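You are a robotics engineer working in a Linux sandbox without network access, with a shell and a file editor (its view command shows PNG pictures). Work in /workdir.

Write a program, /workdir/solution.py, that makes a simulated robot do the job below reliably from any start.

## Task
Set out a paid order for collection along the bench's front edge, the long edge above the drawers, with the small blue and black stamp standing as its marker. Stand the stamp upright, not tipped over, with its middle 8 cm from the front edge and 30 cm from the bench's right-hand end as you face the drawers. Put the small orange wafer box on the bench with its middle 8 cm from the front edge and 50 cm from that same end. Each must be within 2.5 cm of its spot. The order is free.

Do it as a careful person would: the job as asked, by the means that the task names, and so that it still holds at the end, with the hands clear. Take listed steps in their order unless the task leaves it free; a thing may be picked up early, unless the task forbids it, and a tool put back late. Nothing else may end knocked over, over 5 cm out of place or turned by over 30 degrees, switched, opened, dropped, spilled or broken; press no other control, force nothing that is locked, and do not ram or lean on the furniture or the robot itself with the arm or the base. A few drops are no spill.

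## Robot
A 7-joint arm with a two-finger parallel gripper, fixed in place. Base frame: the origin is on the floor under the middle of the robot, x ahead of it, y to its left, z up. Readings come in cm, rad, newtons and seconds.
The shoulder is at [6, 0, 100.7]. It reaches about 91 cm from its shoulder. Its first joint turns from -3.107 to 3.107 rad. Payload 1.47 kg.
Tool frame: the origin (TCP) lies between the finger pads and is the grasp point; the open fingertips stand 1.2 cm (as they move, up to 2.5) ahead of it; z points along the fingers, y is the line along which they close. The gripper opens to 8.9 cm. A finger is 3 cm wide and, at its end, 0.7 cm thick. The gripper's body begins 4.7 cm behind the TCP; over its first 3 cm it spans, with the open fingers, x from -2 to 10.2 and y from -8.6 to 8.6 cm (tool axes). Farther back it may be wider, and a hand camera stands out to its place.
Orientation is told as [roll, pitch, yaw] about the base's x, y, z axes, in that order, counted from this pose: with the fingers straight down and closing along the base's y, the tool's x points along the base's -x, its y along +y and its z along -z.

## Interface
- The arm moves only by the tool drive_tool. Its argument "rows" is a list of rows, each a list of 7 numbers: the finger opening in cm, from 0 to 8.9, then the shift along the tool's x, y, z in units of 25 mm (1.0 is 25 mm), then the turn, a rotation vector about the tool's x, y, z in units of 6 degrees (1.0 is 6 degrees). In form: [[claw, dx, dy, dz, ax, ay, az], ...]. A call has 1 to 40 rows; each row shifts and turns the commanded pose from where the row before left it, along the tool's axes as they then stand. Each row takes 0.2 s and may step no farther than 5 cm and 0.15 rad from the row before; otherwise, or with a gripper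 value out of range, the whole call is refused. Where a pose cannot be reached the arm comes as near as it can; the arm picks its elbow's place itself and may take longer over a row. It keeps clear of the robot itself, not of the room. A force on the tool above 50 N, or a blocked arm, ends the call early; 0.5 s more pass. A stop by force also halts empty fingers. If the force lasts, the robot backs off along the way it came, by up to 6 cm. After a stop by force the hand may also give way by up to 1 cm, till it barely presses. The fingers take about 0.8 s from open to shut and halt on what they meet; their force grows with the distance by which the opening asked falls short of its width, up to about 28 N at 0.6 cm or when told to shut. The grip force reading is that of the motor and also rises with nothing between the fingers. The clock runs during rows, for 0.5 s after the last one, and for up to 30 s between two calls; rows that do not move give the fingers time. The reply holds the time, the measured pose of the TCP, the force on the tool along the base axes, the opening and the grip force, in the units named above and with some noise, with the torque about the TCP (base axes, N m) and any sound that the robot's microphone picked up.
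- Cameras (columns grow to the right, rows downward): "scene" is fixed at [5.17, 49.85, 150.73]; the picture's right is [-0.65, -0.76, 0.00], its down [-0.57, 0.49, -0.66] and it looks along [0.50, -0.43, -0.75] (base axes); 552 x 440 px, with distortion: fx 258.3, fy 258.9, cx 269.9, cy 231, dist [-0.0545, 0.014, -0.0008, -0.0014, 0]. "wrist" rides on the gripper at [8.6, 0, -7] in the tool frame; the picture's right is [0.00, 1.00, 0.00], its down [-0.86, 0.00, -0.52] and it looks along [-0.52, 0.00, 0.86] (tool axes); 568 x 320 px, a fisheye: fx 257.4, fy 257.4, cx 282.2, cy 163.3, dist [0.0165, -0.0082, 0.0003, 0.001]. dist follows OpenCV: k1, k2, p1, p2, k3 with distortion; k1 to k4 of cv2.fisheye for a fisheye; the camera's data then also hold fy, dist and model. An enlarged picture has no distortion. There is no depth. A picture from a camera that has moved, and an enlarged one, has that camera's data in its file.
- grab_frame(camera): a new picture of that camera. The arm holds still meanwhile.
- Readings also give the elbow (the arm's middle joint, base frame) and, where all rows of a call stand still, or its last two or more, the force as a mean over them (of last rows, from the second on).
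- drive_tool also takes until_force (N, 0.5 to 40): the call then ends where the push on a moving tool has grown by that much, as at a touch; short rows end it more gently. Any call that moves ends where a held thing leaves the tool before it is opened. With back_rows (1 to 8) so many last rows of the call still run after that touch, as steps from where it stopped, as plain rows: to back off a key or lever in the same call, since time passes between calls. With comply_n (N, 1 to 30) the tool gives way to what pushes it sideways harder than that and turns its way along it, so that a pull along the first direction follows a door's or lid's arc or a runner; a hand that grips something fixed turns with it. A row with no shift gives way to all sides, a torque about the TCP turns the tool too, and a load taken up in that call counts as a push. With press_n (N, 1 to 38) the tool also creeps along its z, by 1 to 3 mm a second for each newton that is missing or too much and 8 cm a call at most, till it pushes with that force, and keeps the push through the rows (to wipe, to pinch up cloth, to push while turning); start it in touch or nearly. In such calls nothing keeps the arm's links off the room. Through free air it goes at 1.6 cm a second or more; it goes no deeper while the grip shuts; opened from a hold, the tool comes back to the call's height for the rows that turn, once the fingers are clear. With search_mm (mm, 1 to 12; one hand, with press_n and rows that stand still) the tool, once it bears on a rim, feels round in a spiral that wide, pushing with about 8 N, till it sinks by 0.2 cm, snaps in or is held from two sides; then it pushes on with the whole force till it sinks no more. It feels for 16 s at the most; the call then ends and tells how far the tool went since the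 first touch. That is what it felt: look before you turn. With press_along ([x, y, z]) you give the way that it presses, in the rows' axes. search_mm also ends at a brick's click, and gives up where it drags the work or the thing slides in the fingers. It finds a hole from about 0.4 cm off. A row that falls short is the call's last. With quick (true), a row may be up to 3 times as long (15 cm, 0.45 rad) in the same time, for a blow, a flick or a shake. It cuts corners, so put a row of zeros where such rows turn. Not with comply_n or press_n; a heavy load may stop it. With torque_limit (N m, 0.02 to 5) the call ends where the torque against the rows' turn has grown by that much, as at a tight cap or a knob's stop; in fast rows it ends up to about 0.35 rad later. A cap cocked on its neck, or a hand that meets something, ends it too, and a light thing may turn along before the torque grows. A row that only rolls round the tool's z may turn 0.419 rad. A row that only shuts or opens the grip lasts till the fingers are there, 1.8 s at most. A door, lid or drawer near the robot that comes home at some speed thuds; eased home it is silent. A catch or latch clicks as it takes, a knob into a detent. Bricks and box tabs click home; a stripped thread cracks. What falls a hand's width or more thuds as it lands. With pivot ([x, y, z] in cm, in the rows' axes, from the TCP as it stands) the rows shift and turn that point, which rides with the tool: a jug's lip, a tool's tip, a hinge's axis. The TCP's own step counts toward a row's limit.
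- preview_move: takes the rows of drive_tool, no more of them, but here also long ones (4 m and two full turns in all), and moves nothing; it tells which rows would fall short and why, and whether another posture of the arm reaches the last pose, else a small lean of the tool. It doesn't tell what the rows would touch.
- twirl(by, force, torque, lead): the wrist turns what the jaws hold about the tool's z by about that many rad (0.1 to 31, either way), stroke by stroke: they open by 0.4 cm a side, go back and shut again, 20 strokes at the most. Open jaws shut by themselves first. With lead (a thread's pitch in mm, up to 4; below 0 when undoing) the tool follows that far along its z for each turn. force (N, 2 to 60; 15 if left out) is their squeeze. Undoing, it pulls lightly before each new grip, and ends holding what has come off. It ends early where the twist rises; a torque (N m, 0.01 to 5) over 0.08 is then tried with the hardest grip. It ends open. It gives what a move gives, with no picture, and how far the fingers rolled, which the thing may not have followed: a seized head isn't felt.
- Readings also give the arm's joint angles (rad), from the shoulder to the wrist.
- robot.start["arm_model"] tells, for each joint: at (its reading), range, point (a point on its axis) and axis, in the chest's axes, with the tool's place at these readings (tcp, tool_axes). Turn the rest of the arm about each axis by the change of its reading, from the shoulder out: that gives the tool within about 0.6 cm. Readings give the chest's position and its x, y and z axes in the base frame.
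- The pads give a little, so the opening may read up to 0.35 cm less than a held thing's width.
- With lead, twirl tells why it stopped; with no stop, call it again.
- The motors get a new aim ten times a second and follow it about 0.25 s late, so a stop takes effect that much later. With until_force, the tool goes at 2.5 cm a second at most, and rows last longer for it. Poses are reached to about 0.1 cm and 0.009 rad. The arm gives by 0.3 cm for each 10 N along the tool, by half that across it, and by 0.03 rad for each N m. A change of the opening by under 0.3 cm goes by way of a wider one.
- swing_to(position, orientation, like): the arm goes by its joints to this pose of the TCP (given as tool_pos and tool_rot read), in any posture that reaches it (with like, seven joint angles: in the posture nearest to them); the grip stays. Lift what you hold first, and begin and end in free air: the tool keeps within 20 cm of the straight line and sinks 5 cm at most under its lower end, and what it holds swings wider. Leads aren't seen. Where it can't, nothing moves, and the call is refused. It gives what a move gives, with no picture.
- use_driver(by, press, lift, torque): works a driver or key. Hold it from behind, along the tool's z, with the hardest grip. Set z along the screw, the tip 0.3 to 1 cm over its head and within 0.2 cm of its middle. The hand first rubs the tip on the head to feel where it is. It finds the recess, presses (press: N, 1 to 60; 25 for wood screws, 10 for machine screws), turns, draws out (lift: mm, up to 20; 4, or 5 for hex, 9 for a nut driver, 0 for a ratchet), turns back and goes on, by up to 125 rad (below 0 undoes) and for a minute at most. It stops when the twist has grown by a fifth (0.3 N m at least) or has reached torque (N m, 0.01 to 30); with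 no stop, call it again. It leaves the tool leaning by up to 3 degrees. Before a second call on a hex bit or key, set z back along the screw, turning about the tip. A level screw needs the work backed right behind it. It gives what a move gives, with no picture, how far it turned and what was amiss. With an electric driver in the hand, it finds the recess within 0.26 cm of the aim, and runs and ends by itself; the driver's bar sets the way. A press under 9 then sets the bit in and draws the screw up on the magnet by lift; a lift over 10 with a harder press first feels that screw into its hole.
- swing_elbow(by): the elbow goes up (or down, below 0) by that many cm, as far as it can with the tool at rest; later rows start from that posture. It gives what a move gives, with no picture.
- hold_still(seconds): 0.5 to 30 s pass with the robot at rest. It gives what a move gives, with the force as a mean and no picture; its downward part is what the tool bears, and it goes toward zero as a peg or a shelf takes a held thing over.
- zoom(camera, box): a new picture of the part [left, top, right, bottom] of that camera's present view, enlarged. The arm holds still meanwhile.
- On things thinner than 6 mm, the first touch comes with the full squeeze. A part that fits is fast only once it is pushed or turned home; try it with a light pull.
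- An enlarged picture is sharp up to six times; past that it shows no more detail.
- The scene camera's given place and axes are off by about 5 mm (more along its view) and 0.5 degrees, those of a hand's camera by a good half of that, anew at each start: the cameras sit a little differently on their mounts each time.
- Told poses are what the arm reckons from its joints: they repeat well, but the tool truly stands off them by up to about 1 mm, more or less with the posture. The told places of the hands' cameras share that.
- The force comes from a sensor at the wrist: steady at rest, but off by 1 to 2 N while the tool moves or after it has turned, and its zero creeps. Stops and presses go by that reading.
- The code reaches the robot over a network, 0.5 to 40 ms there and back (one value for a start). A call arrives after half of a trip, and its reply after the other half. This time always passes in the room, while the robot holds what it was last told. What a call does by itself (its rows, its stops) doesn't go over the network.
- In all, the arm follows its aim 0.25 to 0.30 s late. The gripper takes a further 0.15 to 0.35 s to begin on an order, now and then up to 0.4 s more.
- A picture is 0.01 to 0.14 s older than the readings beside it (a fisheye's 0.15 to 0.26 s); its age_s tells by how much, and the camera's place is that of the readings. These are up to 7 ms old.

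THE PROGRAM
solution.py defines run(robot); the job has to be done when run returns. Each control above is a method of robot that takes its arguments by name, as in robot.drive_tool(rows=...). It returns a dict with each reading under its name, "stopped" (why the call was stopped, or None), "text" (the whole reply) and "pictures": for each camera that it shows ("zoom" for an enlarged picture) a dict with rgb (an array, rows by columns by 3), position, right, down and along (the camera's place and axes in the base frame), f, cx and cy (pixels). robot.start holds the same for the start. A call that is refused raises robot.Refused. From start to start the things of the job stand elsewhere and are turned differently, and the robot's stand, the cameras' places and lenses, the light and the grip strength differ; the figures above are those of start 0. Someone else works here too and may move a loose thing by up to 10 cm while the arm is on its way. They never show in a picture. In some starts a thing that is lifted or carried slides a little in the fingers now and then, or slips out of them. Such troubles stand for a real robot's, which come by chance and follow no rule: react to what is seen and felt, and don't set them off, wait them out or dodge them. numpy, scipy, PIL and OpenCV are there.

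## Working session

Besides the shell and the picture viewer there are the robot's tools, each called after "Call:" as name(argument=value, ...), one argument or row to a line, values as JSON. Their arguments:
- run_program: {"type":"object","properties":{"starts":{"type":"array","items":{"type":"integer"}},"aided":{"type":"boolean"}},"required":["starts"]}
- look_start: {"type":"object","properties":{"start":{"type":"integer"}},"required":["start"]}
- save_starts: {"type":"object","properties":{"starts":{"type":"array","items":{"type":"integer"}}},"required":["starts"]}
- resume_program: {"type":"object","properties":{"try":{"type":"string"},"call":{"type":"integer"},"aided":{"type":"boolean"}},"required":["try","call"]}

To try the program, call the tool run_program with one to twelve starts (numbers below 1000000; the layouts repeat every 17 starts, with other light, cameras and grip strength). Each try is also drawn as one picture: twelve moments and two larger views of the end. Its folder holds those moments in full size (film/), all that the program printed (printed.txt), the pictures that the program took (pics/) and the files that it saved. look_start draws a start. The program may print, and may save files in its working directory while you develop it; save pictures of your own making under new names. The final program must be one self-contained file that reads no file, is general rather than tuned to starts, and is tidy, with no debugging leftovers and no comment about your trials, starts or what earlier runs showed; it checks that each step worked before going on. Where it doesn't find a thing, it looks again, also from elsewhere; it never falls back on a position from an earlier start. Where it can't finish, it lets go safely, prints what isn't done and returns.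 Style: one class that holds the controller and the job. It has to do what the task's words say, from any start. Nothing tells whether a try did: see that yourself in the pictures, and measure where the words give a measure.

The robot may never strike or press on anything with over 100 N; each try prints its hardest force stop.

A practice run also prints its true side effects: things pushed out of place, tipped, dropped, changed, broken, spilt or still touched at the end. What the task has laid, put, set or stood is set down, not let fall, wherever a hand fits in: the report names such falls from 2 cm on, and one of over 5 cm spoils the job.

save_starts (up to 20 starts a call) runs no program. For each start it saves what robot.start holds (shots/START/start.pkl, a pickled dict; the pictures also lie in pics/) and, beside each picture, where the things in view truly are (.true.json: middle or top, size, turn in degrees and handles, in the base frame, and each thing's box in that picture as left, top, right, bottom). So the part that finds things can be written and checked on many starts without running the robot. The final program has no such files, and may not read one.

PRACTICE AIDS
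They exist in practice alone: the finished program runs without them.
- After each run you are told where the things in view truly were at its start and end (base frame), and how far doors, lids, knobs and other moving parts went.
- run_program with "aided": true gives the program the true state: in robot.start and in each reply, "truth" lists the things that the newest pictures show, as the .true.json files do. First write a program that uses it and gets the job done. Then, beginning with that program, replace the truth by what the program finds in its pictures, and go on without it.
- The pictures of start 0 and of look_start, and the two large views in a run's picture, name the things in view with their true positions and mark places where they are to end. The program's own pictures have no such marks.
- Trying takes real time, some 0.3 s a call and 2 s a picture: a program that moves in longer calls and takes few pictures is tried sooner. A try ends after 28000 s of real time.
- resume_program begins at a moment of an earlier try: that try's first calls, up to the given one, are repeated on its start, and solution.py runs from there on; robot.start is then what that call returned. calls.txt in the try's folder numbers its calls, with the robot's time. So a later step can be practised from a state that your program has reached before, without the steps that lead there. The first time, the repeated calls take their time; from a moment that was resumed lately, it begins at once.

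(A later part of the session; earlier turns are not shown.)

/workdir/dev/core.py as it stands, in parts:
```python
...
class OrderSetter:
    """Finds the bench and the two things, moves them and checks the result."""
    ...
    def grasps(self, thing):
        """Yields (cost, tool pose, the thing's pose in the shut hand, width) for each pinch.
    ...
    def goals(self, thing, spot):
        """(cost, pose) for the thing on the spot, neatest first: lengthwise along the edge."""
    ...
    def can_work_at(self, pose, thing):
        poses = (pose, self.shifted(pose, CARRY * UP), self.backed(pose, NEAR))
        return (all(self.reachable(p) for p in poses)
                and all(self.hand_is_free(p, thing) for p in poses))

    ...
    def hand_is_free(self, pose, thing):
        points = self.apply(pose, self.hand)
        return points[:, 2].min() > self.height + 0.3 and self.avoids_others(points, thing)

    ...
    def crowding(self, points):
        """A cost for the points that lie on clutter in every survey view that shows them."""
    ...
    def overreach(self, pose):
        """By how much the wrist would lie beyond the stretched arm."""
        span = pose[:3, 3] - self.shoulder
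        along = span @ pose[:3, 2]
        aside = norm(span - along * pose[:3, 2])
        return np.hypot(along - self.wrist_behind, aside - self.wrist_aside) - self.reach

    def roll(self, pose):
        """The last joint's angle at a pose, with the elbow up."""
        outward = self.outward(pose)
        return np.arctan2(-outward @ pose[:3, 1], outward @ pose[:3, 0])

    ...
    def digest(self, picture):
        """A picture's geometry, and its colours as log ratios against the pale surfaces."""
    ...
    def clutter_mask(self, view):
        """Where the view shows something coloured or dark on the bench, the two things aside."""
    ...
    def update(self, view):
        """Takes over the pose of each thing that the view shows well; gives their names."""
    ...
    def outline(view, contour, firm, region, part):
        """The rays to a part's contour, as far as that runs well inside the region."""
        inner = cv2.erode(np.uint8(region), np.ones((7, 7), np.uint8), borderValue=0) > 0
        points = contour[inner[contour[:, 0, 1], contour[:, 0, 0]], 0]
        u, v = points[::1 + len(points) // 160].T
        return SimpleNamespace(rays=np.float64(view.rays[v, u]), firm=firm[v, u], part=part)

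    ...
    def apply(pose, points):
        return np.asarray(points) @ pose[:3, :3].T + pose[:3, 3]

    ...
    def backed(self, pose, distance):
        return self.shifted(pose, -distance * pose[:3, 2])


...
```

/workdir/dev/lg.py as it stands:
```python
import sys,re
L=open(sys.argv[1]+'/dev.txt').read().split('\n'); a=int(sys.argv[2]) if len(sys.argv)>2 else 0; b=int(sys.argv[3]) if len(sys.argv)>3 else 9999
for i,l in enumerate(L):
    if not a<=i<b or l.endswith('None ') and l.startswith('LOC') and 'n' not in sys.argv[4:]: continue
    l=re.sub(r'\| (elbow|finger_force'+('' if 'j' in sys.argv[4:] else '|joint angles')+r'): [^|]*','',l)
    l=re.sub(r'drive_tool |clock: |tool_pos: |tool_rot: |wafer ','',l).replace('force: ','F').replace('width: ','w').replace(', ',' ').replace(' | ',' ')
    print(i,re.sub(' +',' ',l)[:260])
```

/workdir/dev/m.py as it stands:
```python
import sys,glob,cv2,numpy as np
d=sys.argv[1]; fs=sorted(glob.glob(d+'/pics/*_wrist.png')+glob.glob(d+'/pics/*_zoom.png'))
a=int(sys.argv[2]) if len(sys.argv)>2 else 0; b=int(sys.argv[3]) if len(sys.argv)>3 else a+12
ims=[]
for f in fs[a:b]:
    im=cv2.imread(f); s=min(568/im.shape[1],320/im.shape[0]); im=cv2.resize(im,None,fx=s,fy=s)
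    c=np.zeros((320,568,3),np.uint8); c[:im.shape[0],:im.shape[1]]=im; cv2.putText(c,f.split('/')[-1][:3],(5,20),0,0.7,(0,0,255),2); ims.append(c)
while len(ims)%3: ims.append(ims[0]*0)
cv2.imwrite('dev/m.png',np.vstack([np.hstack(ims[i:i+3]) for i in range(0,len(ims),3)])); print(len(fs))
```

View /workdir/dev/m.png

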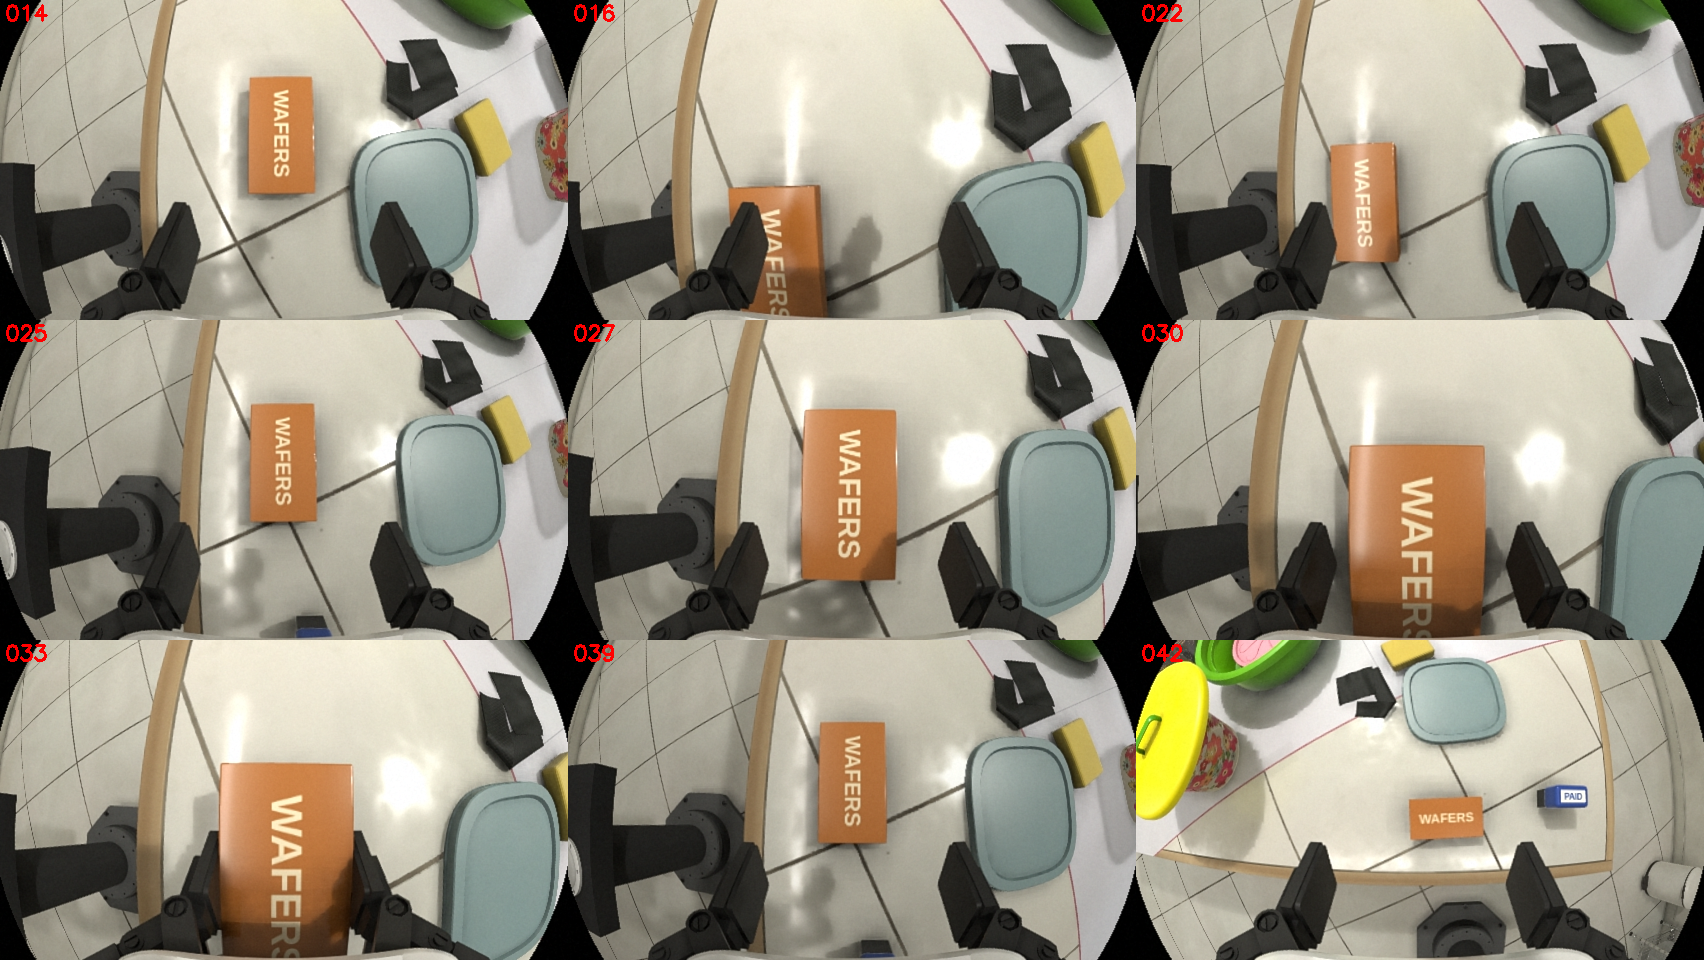

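```bash
cd /workdir && python dev/m.py runs/005_start105 14 23; python dev/lg.py runs/005_start105 0 36
```

```text
38
0  1.4 [41.76 33.27 110.62] [0.0 0.0 0.0] F[0.3 -0.2 0.0] w8.88 
1  swing_to 6.0 [49.99 30.01 110.74] [-0.005 0.85 3.138] F[2.4 2.3 -4.4] w8.88 
2  8.5 [49.98 4.94 110.71] [-0.005 0.85 3.142] F[2.3 2.5 -5.0] w8.88 
3  10.9 [49.92 -20.04 110.88] [0.014 0.849 -3.134] F[1.9 2.4 -4.7] w8.88 
4  14.4 [64.92 -0.95 109.62] [-0.003 0.583 3.135] F[2.0 2.2 -5.1] w8.88 
5 LOC 3 box [73.54 24.59 81.05] yaw 91 z [0. 0. 1.] 
6 LOC 3 stamp [78.51 8.78 83.15] yaw 88 z [0. 0. 1.] 
7 LOC 3 box [73.49 24.89 81.05] yaw 91 z [0. 0. 1.] 
8 LOC 3 stamp [78.54 8.61 83.15] yaw -88 z [0. 0. 1.] 
9 LOC 3 box [73.02 24.47 81.05] yaw -91 z [0. 0. 1.] 
10 LOC 3 stamp [78.12 8.38 83.15] yaw -91 z [0. 0. 1.] 
11 LOC 3 box [73.16 24.6 81.05] yaw 90 z [0. 0. 1.] 
12 LOC 3 stamp [78.47 8.69 83.15] yaw -92 z [0. 0. 1.] 
13 BENCH [ 59.36 -16.86 79.55] yaw -0 z [0. 0. 1.]
14 PLAN box [ 8. 50.] cost 1.21 w 6.0 grasp [73.16 24.6 82.63] yaw 90 z [-0. 0.57 -0.82] last [67.36 33.14 85.63] yaw 90 z [ 0. 0.57 -0.82] n 2 0.2s
15 PLAN box [ 8. 50.] cost 1.21 w 6.0 grasp [73.16 24.6 82.63] yaw 90 z [-0. 0.57 -0.82] last [67.36 33.14 85.63] yaw 90 z [ 0. 0.57 -0.82] n 2 0.2s
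16  19.5 [73.09 17.94 94.6] [-0.007 0.607 -1.571] F[1.9 1.5 -4.0] w8.88 
17 LOC 4 box [73.05 24.81 81.05] yaw 90 z [0. 0. 1.] 
18 LOC 4 stamp [78.18 10.07 82.65] yaw -42 z [ 0.74 -0.67 0. ] 
19 PLAN box [ 8. 50.] cost 1.14 w 6.0 grasp [73.05 24.81 82.63] yaw 90 z [-0. 0.57 -0.82] last [67.36 33.14 85.63] yaw 90 z [ 0. 0.57 -0.82] n 2 0.2s
20  23.9 [73.08 21.26 87.6] [0.0 0.614 -1.567] F[0.3 0.2 0.1] w8.88 
21 LOC 5 box [73.17 24.7 81.05] yaw 90 z [0. 0. 1.] 
23  27.4 [73.07 24.79 82.6] [0.0 0.611 -1.56] F[0.1 -0.1 -0.1] w8.88 
24 TRK 6 box [73.26 24.58 81.24] yaw 91 z [ 0. -0.01 1. ] 
25  29.7 [73.08 24.74 82.6] [0.0 0.611 -1.56] F[0.0 -0.4 0.1] w5.92 
26  31.0 [73.01 24.81 85.63] [0.0 0.611 -1.562] F[-0.2 -0.3 -0.7] w5.92 
27 TRK 7 box [73.01 24.7 84.21] yaw 90 z [ 0. -0.08 1. ] 
28  33.3 [67.38 33.16 85.57] [0.002 0.611 -1.569] F[-0.5 -0.3 -0.8] w5.92 
29 TRK 8 box [67.46 33.04 83.91] yaw 90 z [-0. 0.04 1. ] 
30  34.7 [67.31 33.21 84.53] [0.007 0.646 -1.567] F[-0.2 -0.3 -1.0] w5.92 
31  37.1 [67.36 33.19 82.81] [0.0 0.651 -1.571] F[-0.1 0.4 0.3] w5.92 stopped in row 9: the force on the tool changed by as much as was asked; the commanded pose now lies on the row's line as far along as the tool got
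32 TRK 9 box [67.44 33.12 81.36] yaw 90 z [0. 0.03 1. ] 
33  38.2 [67.37 33.19 82.79] [0.0 0.649 -1.572] F[-0.2 0.2 0.7] w5.92 stopped in row 3: the force on the tool changed by as much as was asked; the commanded pose now lies on the row's line as far along as the tool got
34  39.8 [67.37 33.19 82.79] [-0.002 0.649 -1.572] F[0.1 0.1 0.0] w8.88 
35  41.5 [67.34 29.55 87.6] [0.0 0.649 -1.572] F[0.3 0.2 -0.2] w8.88 
```

View /workdir/dev/m.png

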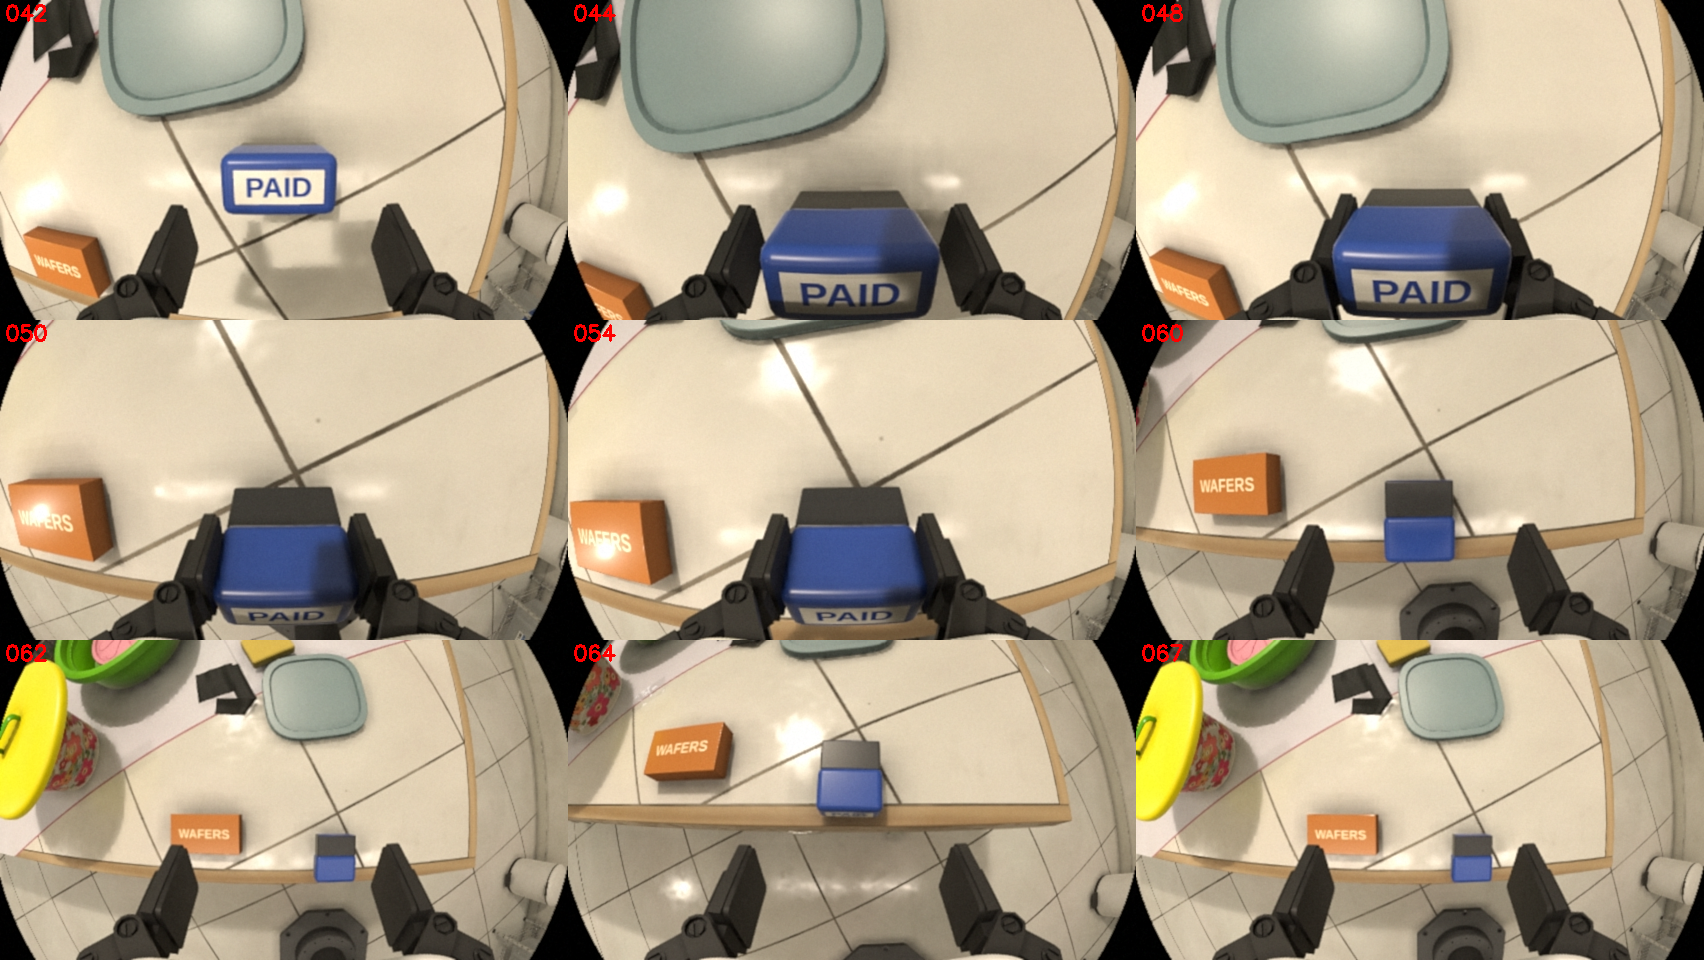

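```bash
cd /workdir && for s in 102 106 107 108; do echo == $s; python dev/lg.py runs/005_start$s 13 | grep -A1 'TRK\|swing' | grep -v '^--' | cut -c1-110; done
```

```text
== 102
24 TRK 6 box [68.93 22.43 81.2 ] yaw -90 z [-0. -0. 1.] 
25  29.0 [69.16 22.37 82.54] [0.002 0.347 -1.562] F[-1.3 -1.2 6.7] w5.92 
46 TRK 11 box [68.91 22.58 81.2 ] yaw -89 z [-0. -0. 1.] 
47  55.0 [69.02 22.42 82.55] [0.005 0.347 -1.557] F[-1.6 -1.3 7.2] w5.92 
49 TRK 12 box [68.93 22.71 83.16] yaw -89 z [0. 0.05 1. ] 
50  58.3 [61.61 27.82 84.94] [0.002 0.351 -1.56] F[-0.2 0.4 -1.2] w5.88 
51 TRK 13 box [61.67 27.94 83.53] yaw -89 z [-0. 0.04 1. ] 
52  59.7 [61.53 27.62 83.81] [0.005 0.393 -1.576] F[0.5 -0.4 -0.5] w5.88 
54 TRK 14 box [61.59 27.84 81.33] yaw -90 z [-0.01 -0.01 1. ] 
55  62.6 [61.57 27.59 82.76] [0.005 0.391 -1.578] F[0.1 0.1 0.9] w5.88 stopped in row 3: the force on the tool
71 TRK 18 stamp [72.07 -1.66 83.38] yaw 91 z [-0.01 -0.01 1. ] 
72  78.7 [72.11 -1.87 83.61] [0.0 -0.005 -1.575] F[-0.3 0.3 -0.1] w3.36 
74 TRK 19 stamp [72.06 -1.54 86.85] yaw 89 z [-0. 0.04 1. ] 
75  82.1 [66.86 2.96 86.7] [0.005 0.004 -1.566] F[-0.2 -0.3 -0.7] w3.36 
76 TRK 20 stamp [66.9 3.3 86.78] yaw 90 z [-0.01 0.03 1. ] 
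77  84.0 [61.65 7.82 86.6] [-0.005 0.0 -1.565] F[-0.1 -0.2 -0.9] w3.36 
78 TRK 21 stamp [61.66 8.17 86.65] yaw 90 z [0.01 0.02 1. ] 
79  85.8 [61.7 7.46 84.35] [0.005 0.016 -1.555] F[0.0 0.0 -0.5] w3.36 
81 TRK 22 stamp [61.78 7.84 83.76] yaw 91 z [-0. 0.02 1. ] 
82  88.7 [61.71 7.48 85.13] [0.005 0.016 -1.555] F[0.6 0.4 0.1] w3.36 
85 TRK 23 stamp [61.73 7.87 83.81] yaw 90 z [-0. -0.01 1. ] 
86  92.7 [61.66 7.52 85.21] [0.005 0.038 -1.564] F[-0.3 0.2 -0.4] w3.36 
89 TRK 24 stamp [61.71 7.81 83.76] yaw 90 z [ 0. -0. 1.] 
90  96.6 [61.7 7.46 85.16] [0.002 0.031 -1.564] F[-0.1 -0.4 -0.6] w3.36 
== 106
34 TRK 8 box [60.16 23.82 81.68] yaw -87 z [ 0.01 -0.01 1. ] 
35  36.5 [60.11 23.9 83.13] [0.002 0.613 -1.524] F[0.4 0.2 -0.1] w5.88 
37 TRK 9 box [59.89 23.9 84.25] yaw -87 z [ 0. -0. 1.] 
38  39.8 [62.77 33.68 86.04] [0.007 0.613 -1.571] F[-0.1 0.0 -0.7] w5.88 
39 TRK 10 box [62.53 33.69 84.2 ] yaw -90 z [-0.01 -0.06 1. ] 
40  41.1 [63.06 33.8 85.13] [0.0 0.552 -1.573] F[-0.1 0.1 -0.8] w5.88 
42 TRK 11 box [62.81 33.85 81.43] yaw -90 z [-0. -0.05 1. ] 
43  44.6 [63.07 33.82 83.47] [-0.005 0.555 -1.583] F[0.5 0.1 0.7] w5.88 stopped in row 2: the force on the too
59 TRK 15 stamp [69.92 -9.65 83.5 ] yaw 90 z [ 0. -0.02 1. ] 
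60  61.0 [69.82 -9.58 84.6] [0.005 -0.002 -1.581] F[0.0 -0.2 0.2] w3.37 
62 TRK 16 stamp [69.67 -9.24 83.44] yaw 89 z [ 0. -0.03 1. ] 
63  63.3 [69.89 -9.58 87.41] [-0.002 0.005 -1.581] F[-0.6 0.1 0.8] w3.4 stopped in row 3: the force on the too
85 TRK 22 stamp [70.13 -9.54 83.42] yaw 89 z [-0.01 0.03 1. ] 
86  86.0 [70.11 -9.63 84.53] [0.002 0.002 1.564] F[-0.1 0.1 0.4] w3.37 
88 TRK 23 stamp [70.17 -9.81 86.77] yaw 90 z [-0.02 -0.02 1. ] 
89  90.0 [66.47 1.93 87.6] [-0.002 0.002 1.562] F[0.0 0.1 0.1] w3.4 
90 TRK 24 stamp [66.62 0.06 83.51] yaw 89 z [-0.01 -0.01 1. ] 
91  91.1 [66.52 1.93 87.59] [-0.002 0.002 1.562] F[0.0 0.1 0.1] w3.4 stopped in row 3: the force on the tool c
110 TRK 29 stamp [66.7 0.1 83.51] yaw 89 z [-0.01 0.02 1. ] 
111  111.8 [66.77 0.02 84.6] [0.002 0.003 1.559] F[0.3 -0.2 -0.1] w3.37 
113 TRK 30 stamp [66.99 -0.03 86.62] yaw 89 z [-0.02 -0.02 1. ] 
114  114.7 [64.76 6.86 87.65] [-0.005 -0.002 1.559] F[0.1 -0.3 -0.5] w3.37 
115 TRK 31 stamp [64.92 6.8 86.78] yaw 89 z [-0.03 -0.03 1. ] 
116  116.6 [62.68 13.64 87.55] [-0.005 -0.002 1.567] F[0.3 0.2 -0.6] w3.37 
117 TRK 32 stamp [62.88 13.54 86.68] yaw 89 z [-0.03 -0.03 1. ] 
118  118.0 [62.55 13.84 86.24] [0.026 0.03 1.581] F[-0.1 0.2 -0.3] w3.37 
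120 TRK 33 stamp [62.7 13.74 83.98] yaw 90 z [ 0.01 -0. 1. ] 
121  121.3 [62.55 13.81 84.82] [0.024 0.03 1.581] F[-0.4 0.0 1.0] w3.37 stopped in row 3: the force on the too
== 107
34 TRK 8 box [76.43 32.56 81.47] yaw 93 z [0.01 0.01 1. ] 
35  38.9 [76.44 32.77 83.68] [0.234 0.95 -1.331] F[0.2 0.0 0.2] w6.1 
37 TRK 9 box [76.47 32.83 83.74] yaw 91 z [-0.09 -0.13 0.99] 
38  42.2 [69.53 27.93 86.66] [0.123 0.958 -1.44] F[0.3 -0.2 -0.5] w6.1 
39 TRK 10 box [69.3 27.98 83.78] yaw 89 z [-0.04 -0.11 0.99] 
40  44.3 [62.47 23.2 86.73] [-0.002 0.96 -1.578] F[0.5 -0.4 -0.8] w5.99 
41 TRK 11 box [62.17 23.2 83.97] yaw 88 z [ 0.02 -0.07 1. ] 
42  45.5 [62.88 23.41 86.35] [0.024 0.892 -1.538] F[-0.4 -0.4 -0.6] w5.99 
44 TRK 12 box [62.75 23.13 81.32] yaw 91 z [-0.01 -0.03 1. ] 
45  49.7 [62.89 23.31 83.9] [0.033 0.892 -1.533] F[-0.1 0.2 0.6] w5.99 stopped in row 2: the force on the tool
61 TRK 16 stamp [ 71.43 -10.52 83.62] yaw 91 z [-0.01 -0.04 1. ] 
62  66.1 [71.38 -10.23 84.96] [0.003 0.0 -1.578] F[-0.1 0.2 0.0] w3.4 
64 TRK 17 stamp [ 71.25 -10.38 86.15] yaw 90 z [ 0. -0.04 1. ] 
65  69.3 [66.93 -3.5 87.89] [0.007 -0.002 -1.579] F[0.5 -0.1 0.0] w3.4 
66 TRK 18 stamp [66.79 -5.17 83.64] yaw 90 z [-0.01 -0.03 1. ] 
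67  70.4 [66.93 -3.49 87.89] [0.009 -0.002 -1.579] F[-0.4 0.0 -0.1] w3.4 stopped in row 3: the force on the to
86 TRK 23 stamp [67.14 -5.02 83.58] yaw 89 z [0. 0.02 1. ] 
87  91.7 [67.07 -5.31 85.0] [0.0 0.0 1.569] F[-0.1 0.4 0.0] w3.4 
89 TRK 24 stamp [67.25 -5.06 86.77] yaw 91 z [-0.01 -0.03 1. ] 
90  95.1 [62.53 3.19 87.93] [0.0 0.0 1.569] F[-0.3 -0.1 0.1] w3.4 
91 TRK 25 stamp [62.68 2.65 83.66] yaw 90 z [-0. 0.01 1. ] 
92  96.3 [62.52 3.16 87.86] [0.0 0.0 1.569] F[-0.1 -0.2 0.2] w3.4 stopped in row 3: the force on the tool chan
== 108
25 TRK 6 box [71.25 20.17 81.13] yaw 91 z [-0. -0.01 1. ] 
26  40.2 [71.14 20.0 82.58] [0.005 0.437 -1.559] F[-1.5 -0.3 3.3] w5.92 
28 TRK 7 box [71.38 20.22 83.82] yaw 90 z [0. 0.1 0.99] 
29  43.7 [62.11 23.07 85.49] [0.002 0.435 -1.568] F[0.0 0.1 -0.6] w5.92 
30 TRK 8 box [62.31 23.17 84.09] yaw 90 z [-0. 0.11 0.99] 
31  45.1 [62.0 22.93 84.06] [-0.002 0.545 -1.569] F[0.0 0.3 -0.9] w5.92 
33 TRK 9 box [62.17 23.32 81.6 ] yaw 90 z [ 0. -0.05 1. ] 
34  48.1 [61.93 22.94 83.11] [0.005 0.54 -1.565] F[0.0 -0.1 -0.2] w5.92 stopped in row 3: the force on the too
50 TRK 13 stamp [71.27 0.56 83.16] yaw -89 z [ 0. -0. 1.] 
51  64.5 [71.24 0.55 83.95] [0.003 -0.002 -1.569] F[0.1 -0.3 0.3] w3.36 
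53 TRK 14 stamp [71.48 0.83 86.57] yaw -89 z [0.01 0.05 1. ] 
54  68.2 [62.12 3.09 86.94] [-0.002 0.0 -1.578] F[0.3 -0.1 -0.5] w3.36 
55 TRK 15 stamp [62.45 3.95 86.36] yaw -90 z [-0.01 -0.35 0.94] 
56  69.6 [61.85 2.62 85.74] [-0.007 -0.356 -1.578] F[0.1 0.0 0.0] w3.36 
58 TRK 16 stamp [62.08 2.47 84.22] yaw -90 z [0.01 0.37 0.93] 
59  72.6 [61.83 2.59 86.29] [-0.007 -0.356 -1.578] F[0.0 -0.6 -0.2] w3.36 
62 TRK 17 stamp [62.24 4.07 83.45] yaw -89 z [-0.02 -0.41 0.91] 
63  77.6 [61.9 3.08 85.54] [0.002 0.019 -1.583] F[0.0 -0.1 -0.6] w3.36 
66 TRK 18 stamp [62.19 3.04 84.02] yaw -90 z [0.01 0.03 1. ] 
67  82.1 [61.84 2.5 86.44] [-0.016 -0.4 -1.587] F[-0.3 0.1 -0.3] w3.36 
95 TRK 25 stamp [61.5 2.14 83.07] yaw -89 z [-0. 0.01 1. ] 
96  112.8 [61.53 2.09 84.01] [0.002 0.002 1.592] F[0.3 0.0 -0.2] w3.36 
98 TRK 26 stamp [61.17 2.02 86.36] yaw -87 z [ 0.01 -0.02 1. ] 
99  115.2 [62.18 3.14 86.92] [0.002 0.0 1.574] F[0.2 -0.2 -0.6] w3.36 
100 TRK 27 stamp [61.81 2.46 86.28] yaw -88 z [0.01 0.3 0.95] 
101  116.8 [62.56 3.57 85.68] [-0.016 -0.304 1.548] F[-0.7 0.0 0.0] w3.36 
103 TRK 28 stamp [62.19 3.11 83.93] yaw -90 z [0.01 0.02 1. ] 
104  119.6 [62.61 3.59 84.81] [-0.016 -0.302 1.548] F[-0.6 -0.2 0.7] w3.36 stopped in row 3: the force on the 
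```

```bash
cd /workdir && cat > dev/ld.py <<'E'
import sys,pickle,glob,time,numpy as np,cv2
sys.path.insert(0,'dev'); from core import *
np.set_printoptions(precision=2,suppress=True,linewidth=200)
def load(d,nsurvey=4):
    D=pickle.load(open(d+'/log2.pkl','rb')); L=D['log']
    j=OrderSetter(SimpleNamespace(start=pickle.load(open('shots/0/start.pkl','rb'))))
    j.bench=D['bench']; j.height=j.bench[2,3]; V=[]
    for e in L[:nsurvey]:
        j.state=e['st']; V.append(j.digest(e['pic'])); j.update(V[-1])
    j.clutter=[(v,j.clutter_mask(v)) for v in V]
    return j,L
E
cat > /tmp/t.py <<'E'
import sys; sys.path.insert(0,'dev'); from ld import *
j,L=load('runs/005_start104'); t=j.things[0]
print(j.reach,j.wrist_behind,j.wrist_aside,t.pose[:3,3])
for cost,g,held,w in sorted(j.grasps(t),key=lambda g:g[0])[:40:2]:
    print(round(cost,2),g[:3,3],g[:3,2],g[:3,0],'over',round(j.overreach(g),1),round(j.overreach(j.backed(g,6)),1),'roll',round(j.roll(g),2),j.hand_is_free(g,t),j.can_work_at(g,t),j.crowding(j.apply(g,j.hand)),
      [(round(e,2),j.can_work_at(gl@inv(held),t),round(j.crowding(j.apply(gl@inv(held),j.hand)),2)) for e,gl in j.goals(t,t.spot)[:1]])
E
python /tmp/t.py | sed 's/np.float64//g'
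```

```text
64.07983392052957 24.677045000000003 7.6004497825949064 [70.23 23.27 81.04]
0.61 [70.23 23.27 82.14] [ 0.  0. -1.] [0.01 1.   0.  ] over -3.1 -2.2 roll -1.22 True True 1.6583123951777 [((0.0), True, (1.22))]
0.7 [70.23 23.27 82.26] [-0.   -0.09 -1.  ] [ 0.01  1.   -0.09] over -2.2 -1.2 roll -1.22 True True 2.0615528128088303 [((0.0), True, (1.41))]
0.75 [70.23 23.27 82.26] [ 0.    0.09 -1.  ] [-0.01 -1.   -0.09] over -3.8 -3.1 roll 1.92 True True 1.7320508075688772 [((0.0), True, (1.32))]
0.79 [70.23 23.27 82.37] [-0.   -0.17 -0.98] [ 0.01  0.98 -0.17] over -1.4 -0.1 roll -1.22 True True 2.3979157616563596 [((0.0), True, (1.41))]
0.84 [70.23 23.27 82.37] [ 0.    0.17 -0.98] [-0.01 -0.98 -0.17] over -4.5 -3.9 roll 1.92 True True 1.224744871391589 [((0.0), True, (1.12))]
0.88 [70.23 23.27 82.46] [-0.   -0.26 -0.97] [ 0.01  0.97 -0.26] over -0.5 1.0 roll -1.23 True False 2.3979157616563596 [((0.0), True, (1.8))]
0.92 [70.23 23.27 82.46] [ 0.    0.26 -0.97] [-0.01 -0.97 -0.26] over -5.1 -4.7 roll 1.91 True True 0.7071067811865476 [((0.0), True, (1.12))]
0.96 [70.23 23.27 82.53] [-0.   -0.34 -0.94] [ 0.01  0.94 -0.34] over 0.4 2.1 roll -1.24 True False 2.449489742783178 [((0.0), False, (1.94))]
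1.01 [70.23 23.27 82.53] [ 0.    0.34 -0.94] [-0.01 -0.94 -0.34] over -5.6 -5.4 roll 1.91 True True 0.5 [((0.0), True, (1.41))]
1.05 [70.23 23.27 82.58] [-0.   -0.42 -0.91] [ 0.01  0.91 -0.42] over 1.3 3.2 roll -1.25 True False 2.692582403567252 [((0.0), False, (2.4))]
1.1 [70.23 23.27 82.58] [ 0.    0.42 -0.91] [-0.01 -0.91 -0.42] over -6.1 -6.0 roll 1.9 True True 0.0 [((0.0), True, (1.0))]
1.11 [70.25 25.77 82.14] [ 0.  0. -1.] [0.01 1.   0.  ] over -2.1 -1.3 roll -1.18 True True 2.29128784747792 [((0.0), True, (1.32))]
1.14 [70.23 23.27 82.61] [-0.   -0.5  -0.87] [ 0.01  0.87 -0.5 ] over 2.3 4.4 roll -1.26 True False 2.3979157616563596 [((0.0), False, (2.65))]
1.16 [70.21 20.77 82.14] [ 0.  0. -1.] [-0.01 -1.    0.  ] over -3.9 -3.0 roll 1.89 True True 1.3228756555322954 [((0.0), True, (1.12))]
1.18 [70.23 23.27 82.61] [ 0.    0.5  -0.87] [-0.01 -0.87 -0.5 ] over -6.5 -6.5 roll 1.88 True True 0.0 [((0.0), True, (0.5))]
1.2 [70.25 25.77 82.26] [-0.   -0.09 -1.  ] [ 0.01  1.   -0.09] over -1.3 -0.2 roll -1.18 True True 2.5495097567963922 [((0.0), True, (1.5))]
1.2 [70.25 25.77 82.26] [ 0.    0.09 -1.  ] [0.01 1.   0.09] over -2.9 -2.3 roll -1.18 True True 2.23606797749979 [((0.0), True, (1.32))]
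1.22 [70.23 23.27 82.62] [-0.   -0.57 -0.82] [ 0.01  0.82 -0.57] over 3.2 5.5 roll -1.28 True False 2.0615528128088303 [((0.0), False, (2.83))]
1.25 [70.21 20.77 82.26] [ 0.    0.09 -1.  ] [-0.01 -1.   -0.09] over -4.5 -3.8 roll 1.89 True True 1.0 [((0.0), True, (1.12))]
1.25 [70.21 20.77 82.26] [-0.   -0.09 -1.  ] [-0.01 -1.    0.09] over -3.1 -2.1 roll 1.89 True True 1.8027756377319946 [((0.0), True, (1.41))]
```

```bash
cd /workdir && cat > dev/clut.py <<'E'
import sys; sys.path.insert(0,'dev'); from ld import *
ims=[]
for d in sys.argv[1:]:
    j,L=load(d); row=[]
    for v,m in j.clutter:
        im=v.lens['rgb'][:,:,::-1].copy(); im[m]=im[m]//2+np.uint8([127,0,127]); im[~v.valid]//=3; row.append(cv2.resize(im,None,fx=.75,fy=.75))
    ims.append(np.hstack(row))
cv2.imwrite('dev/m.png',np.vstack(ims))
E
python dev/clut.py runs/005_start104 runs/005_start105 runs/005_start107 runs/005_start102
```

```text
(no output)
```

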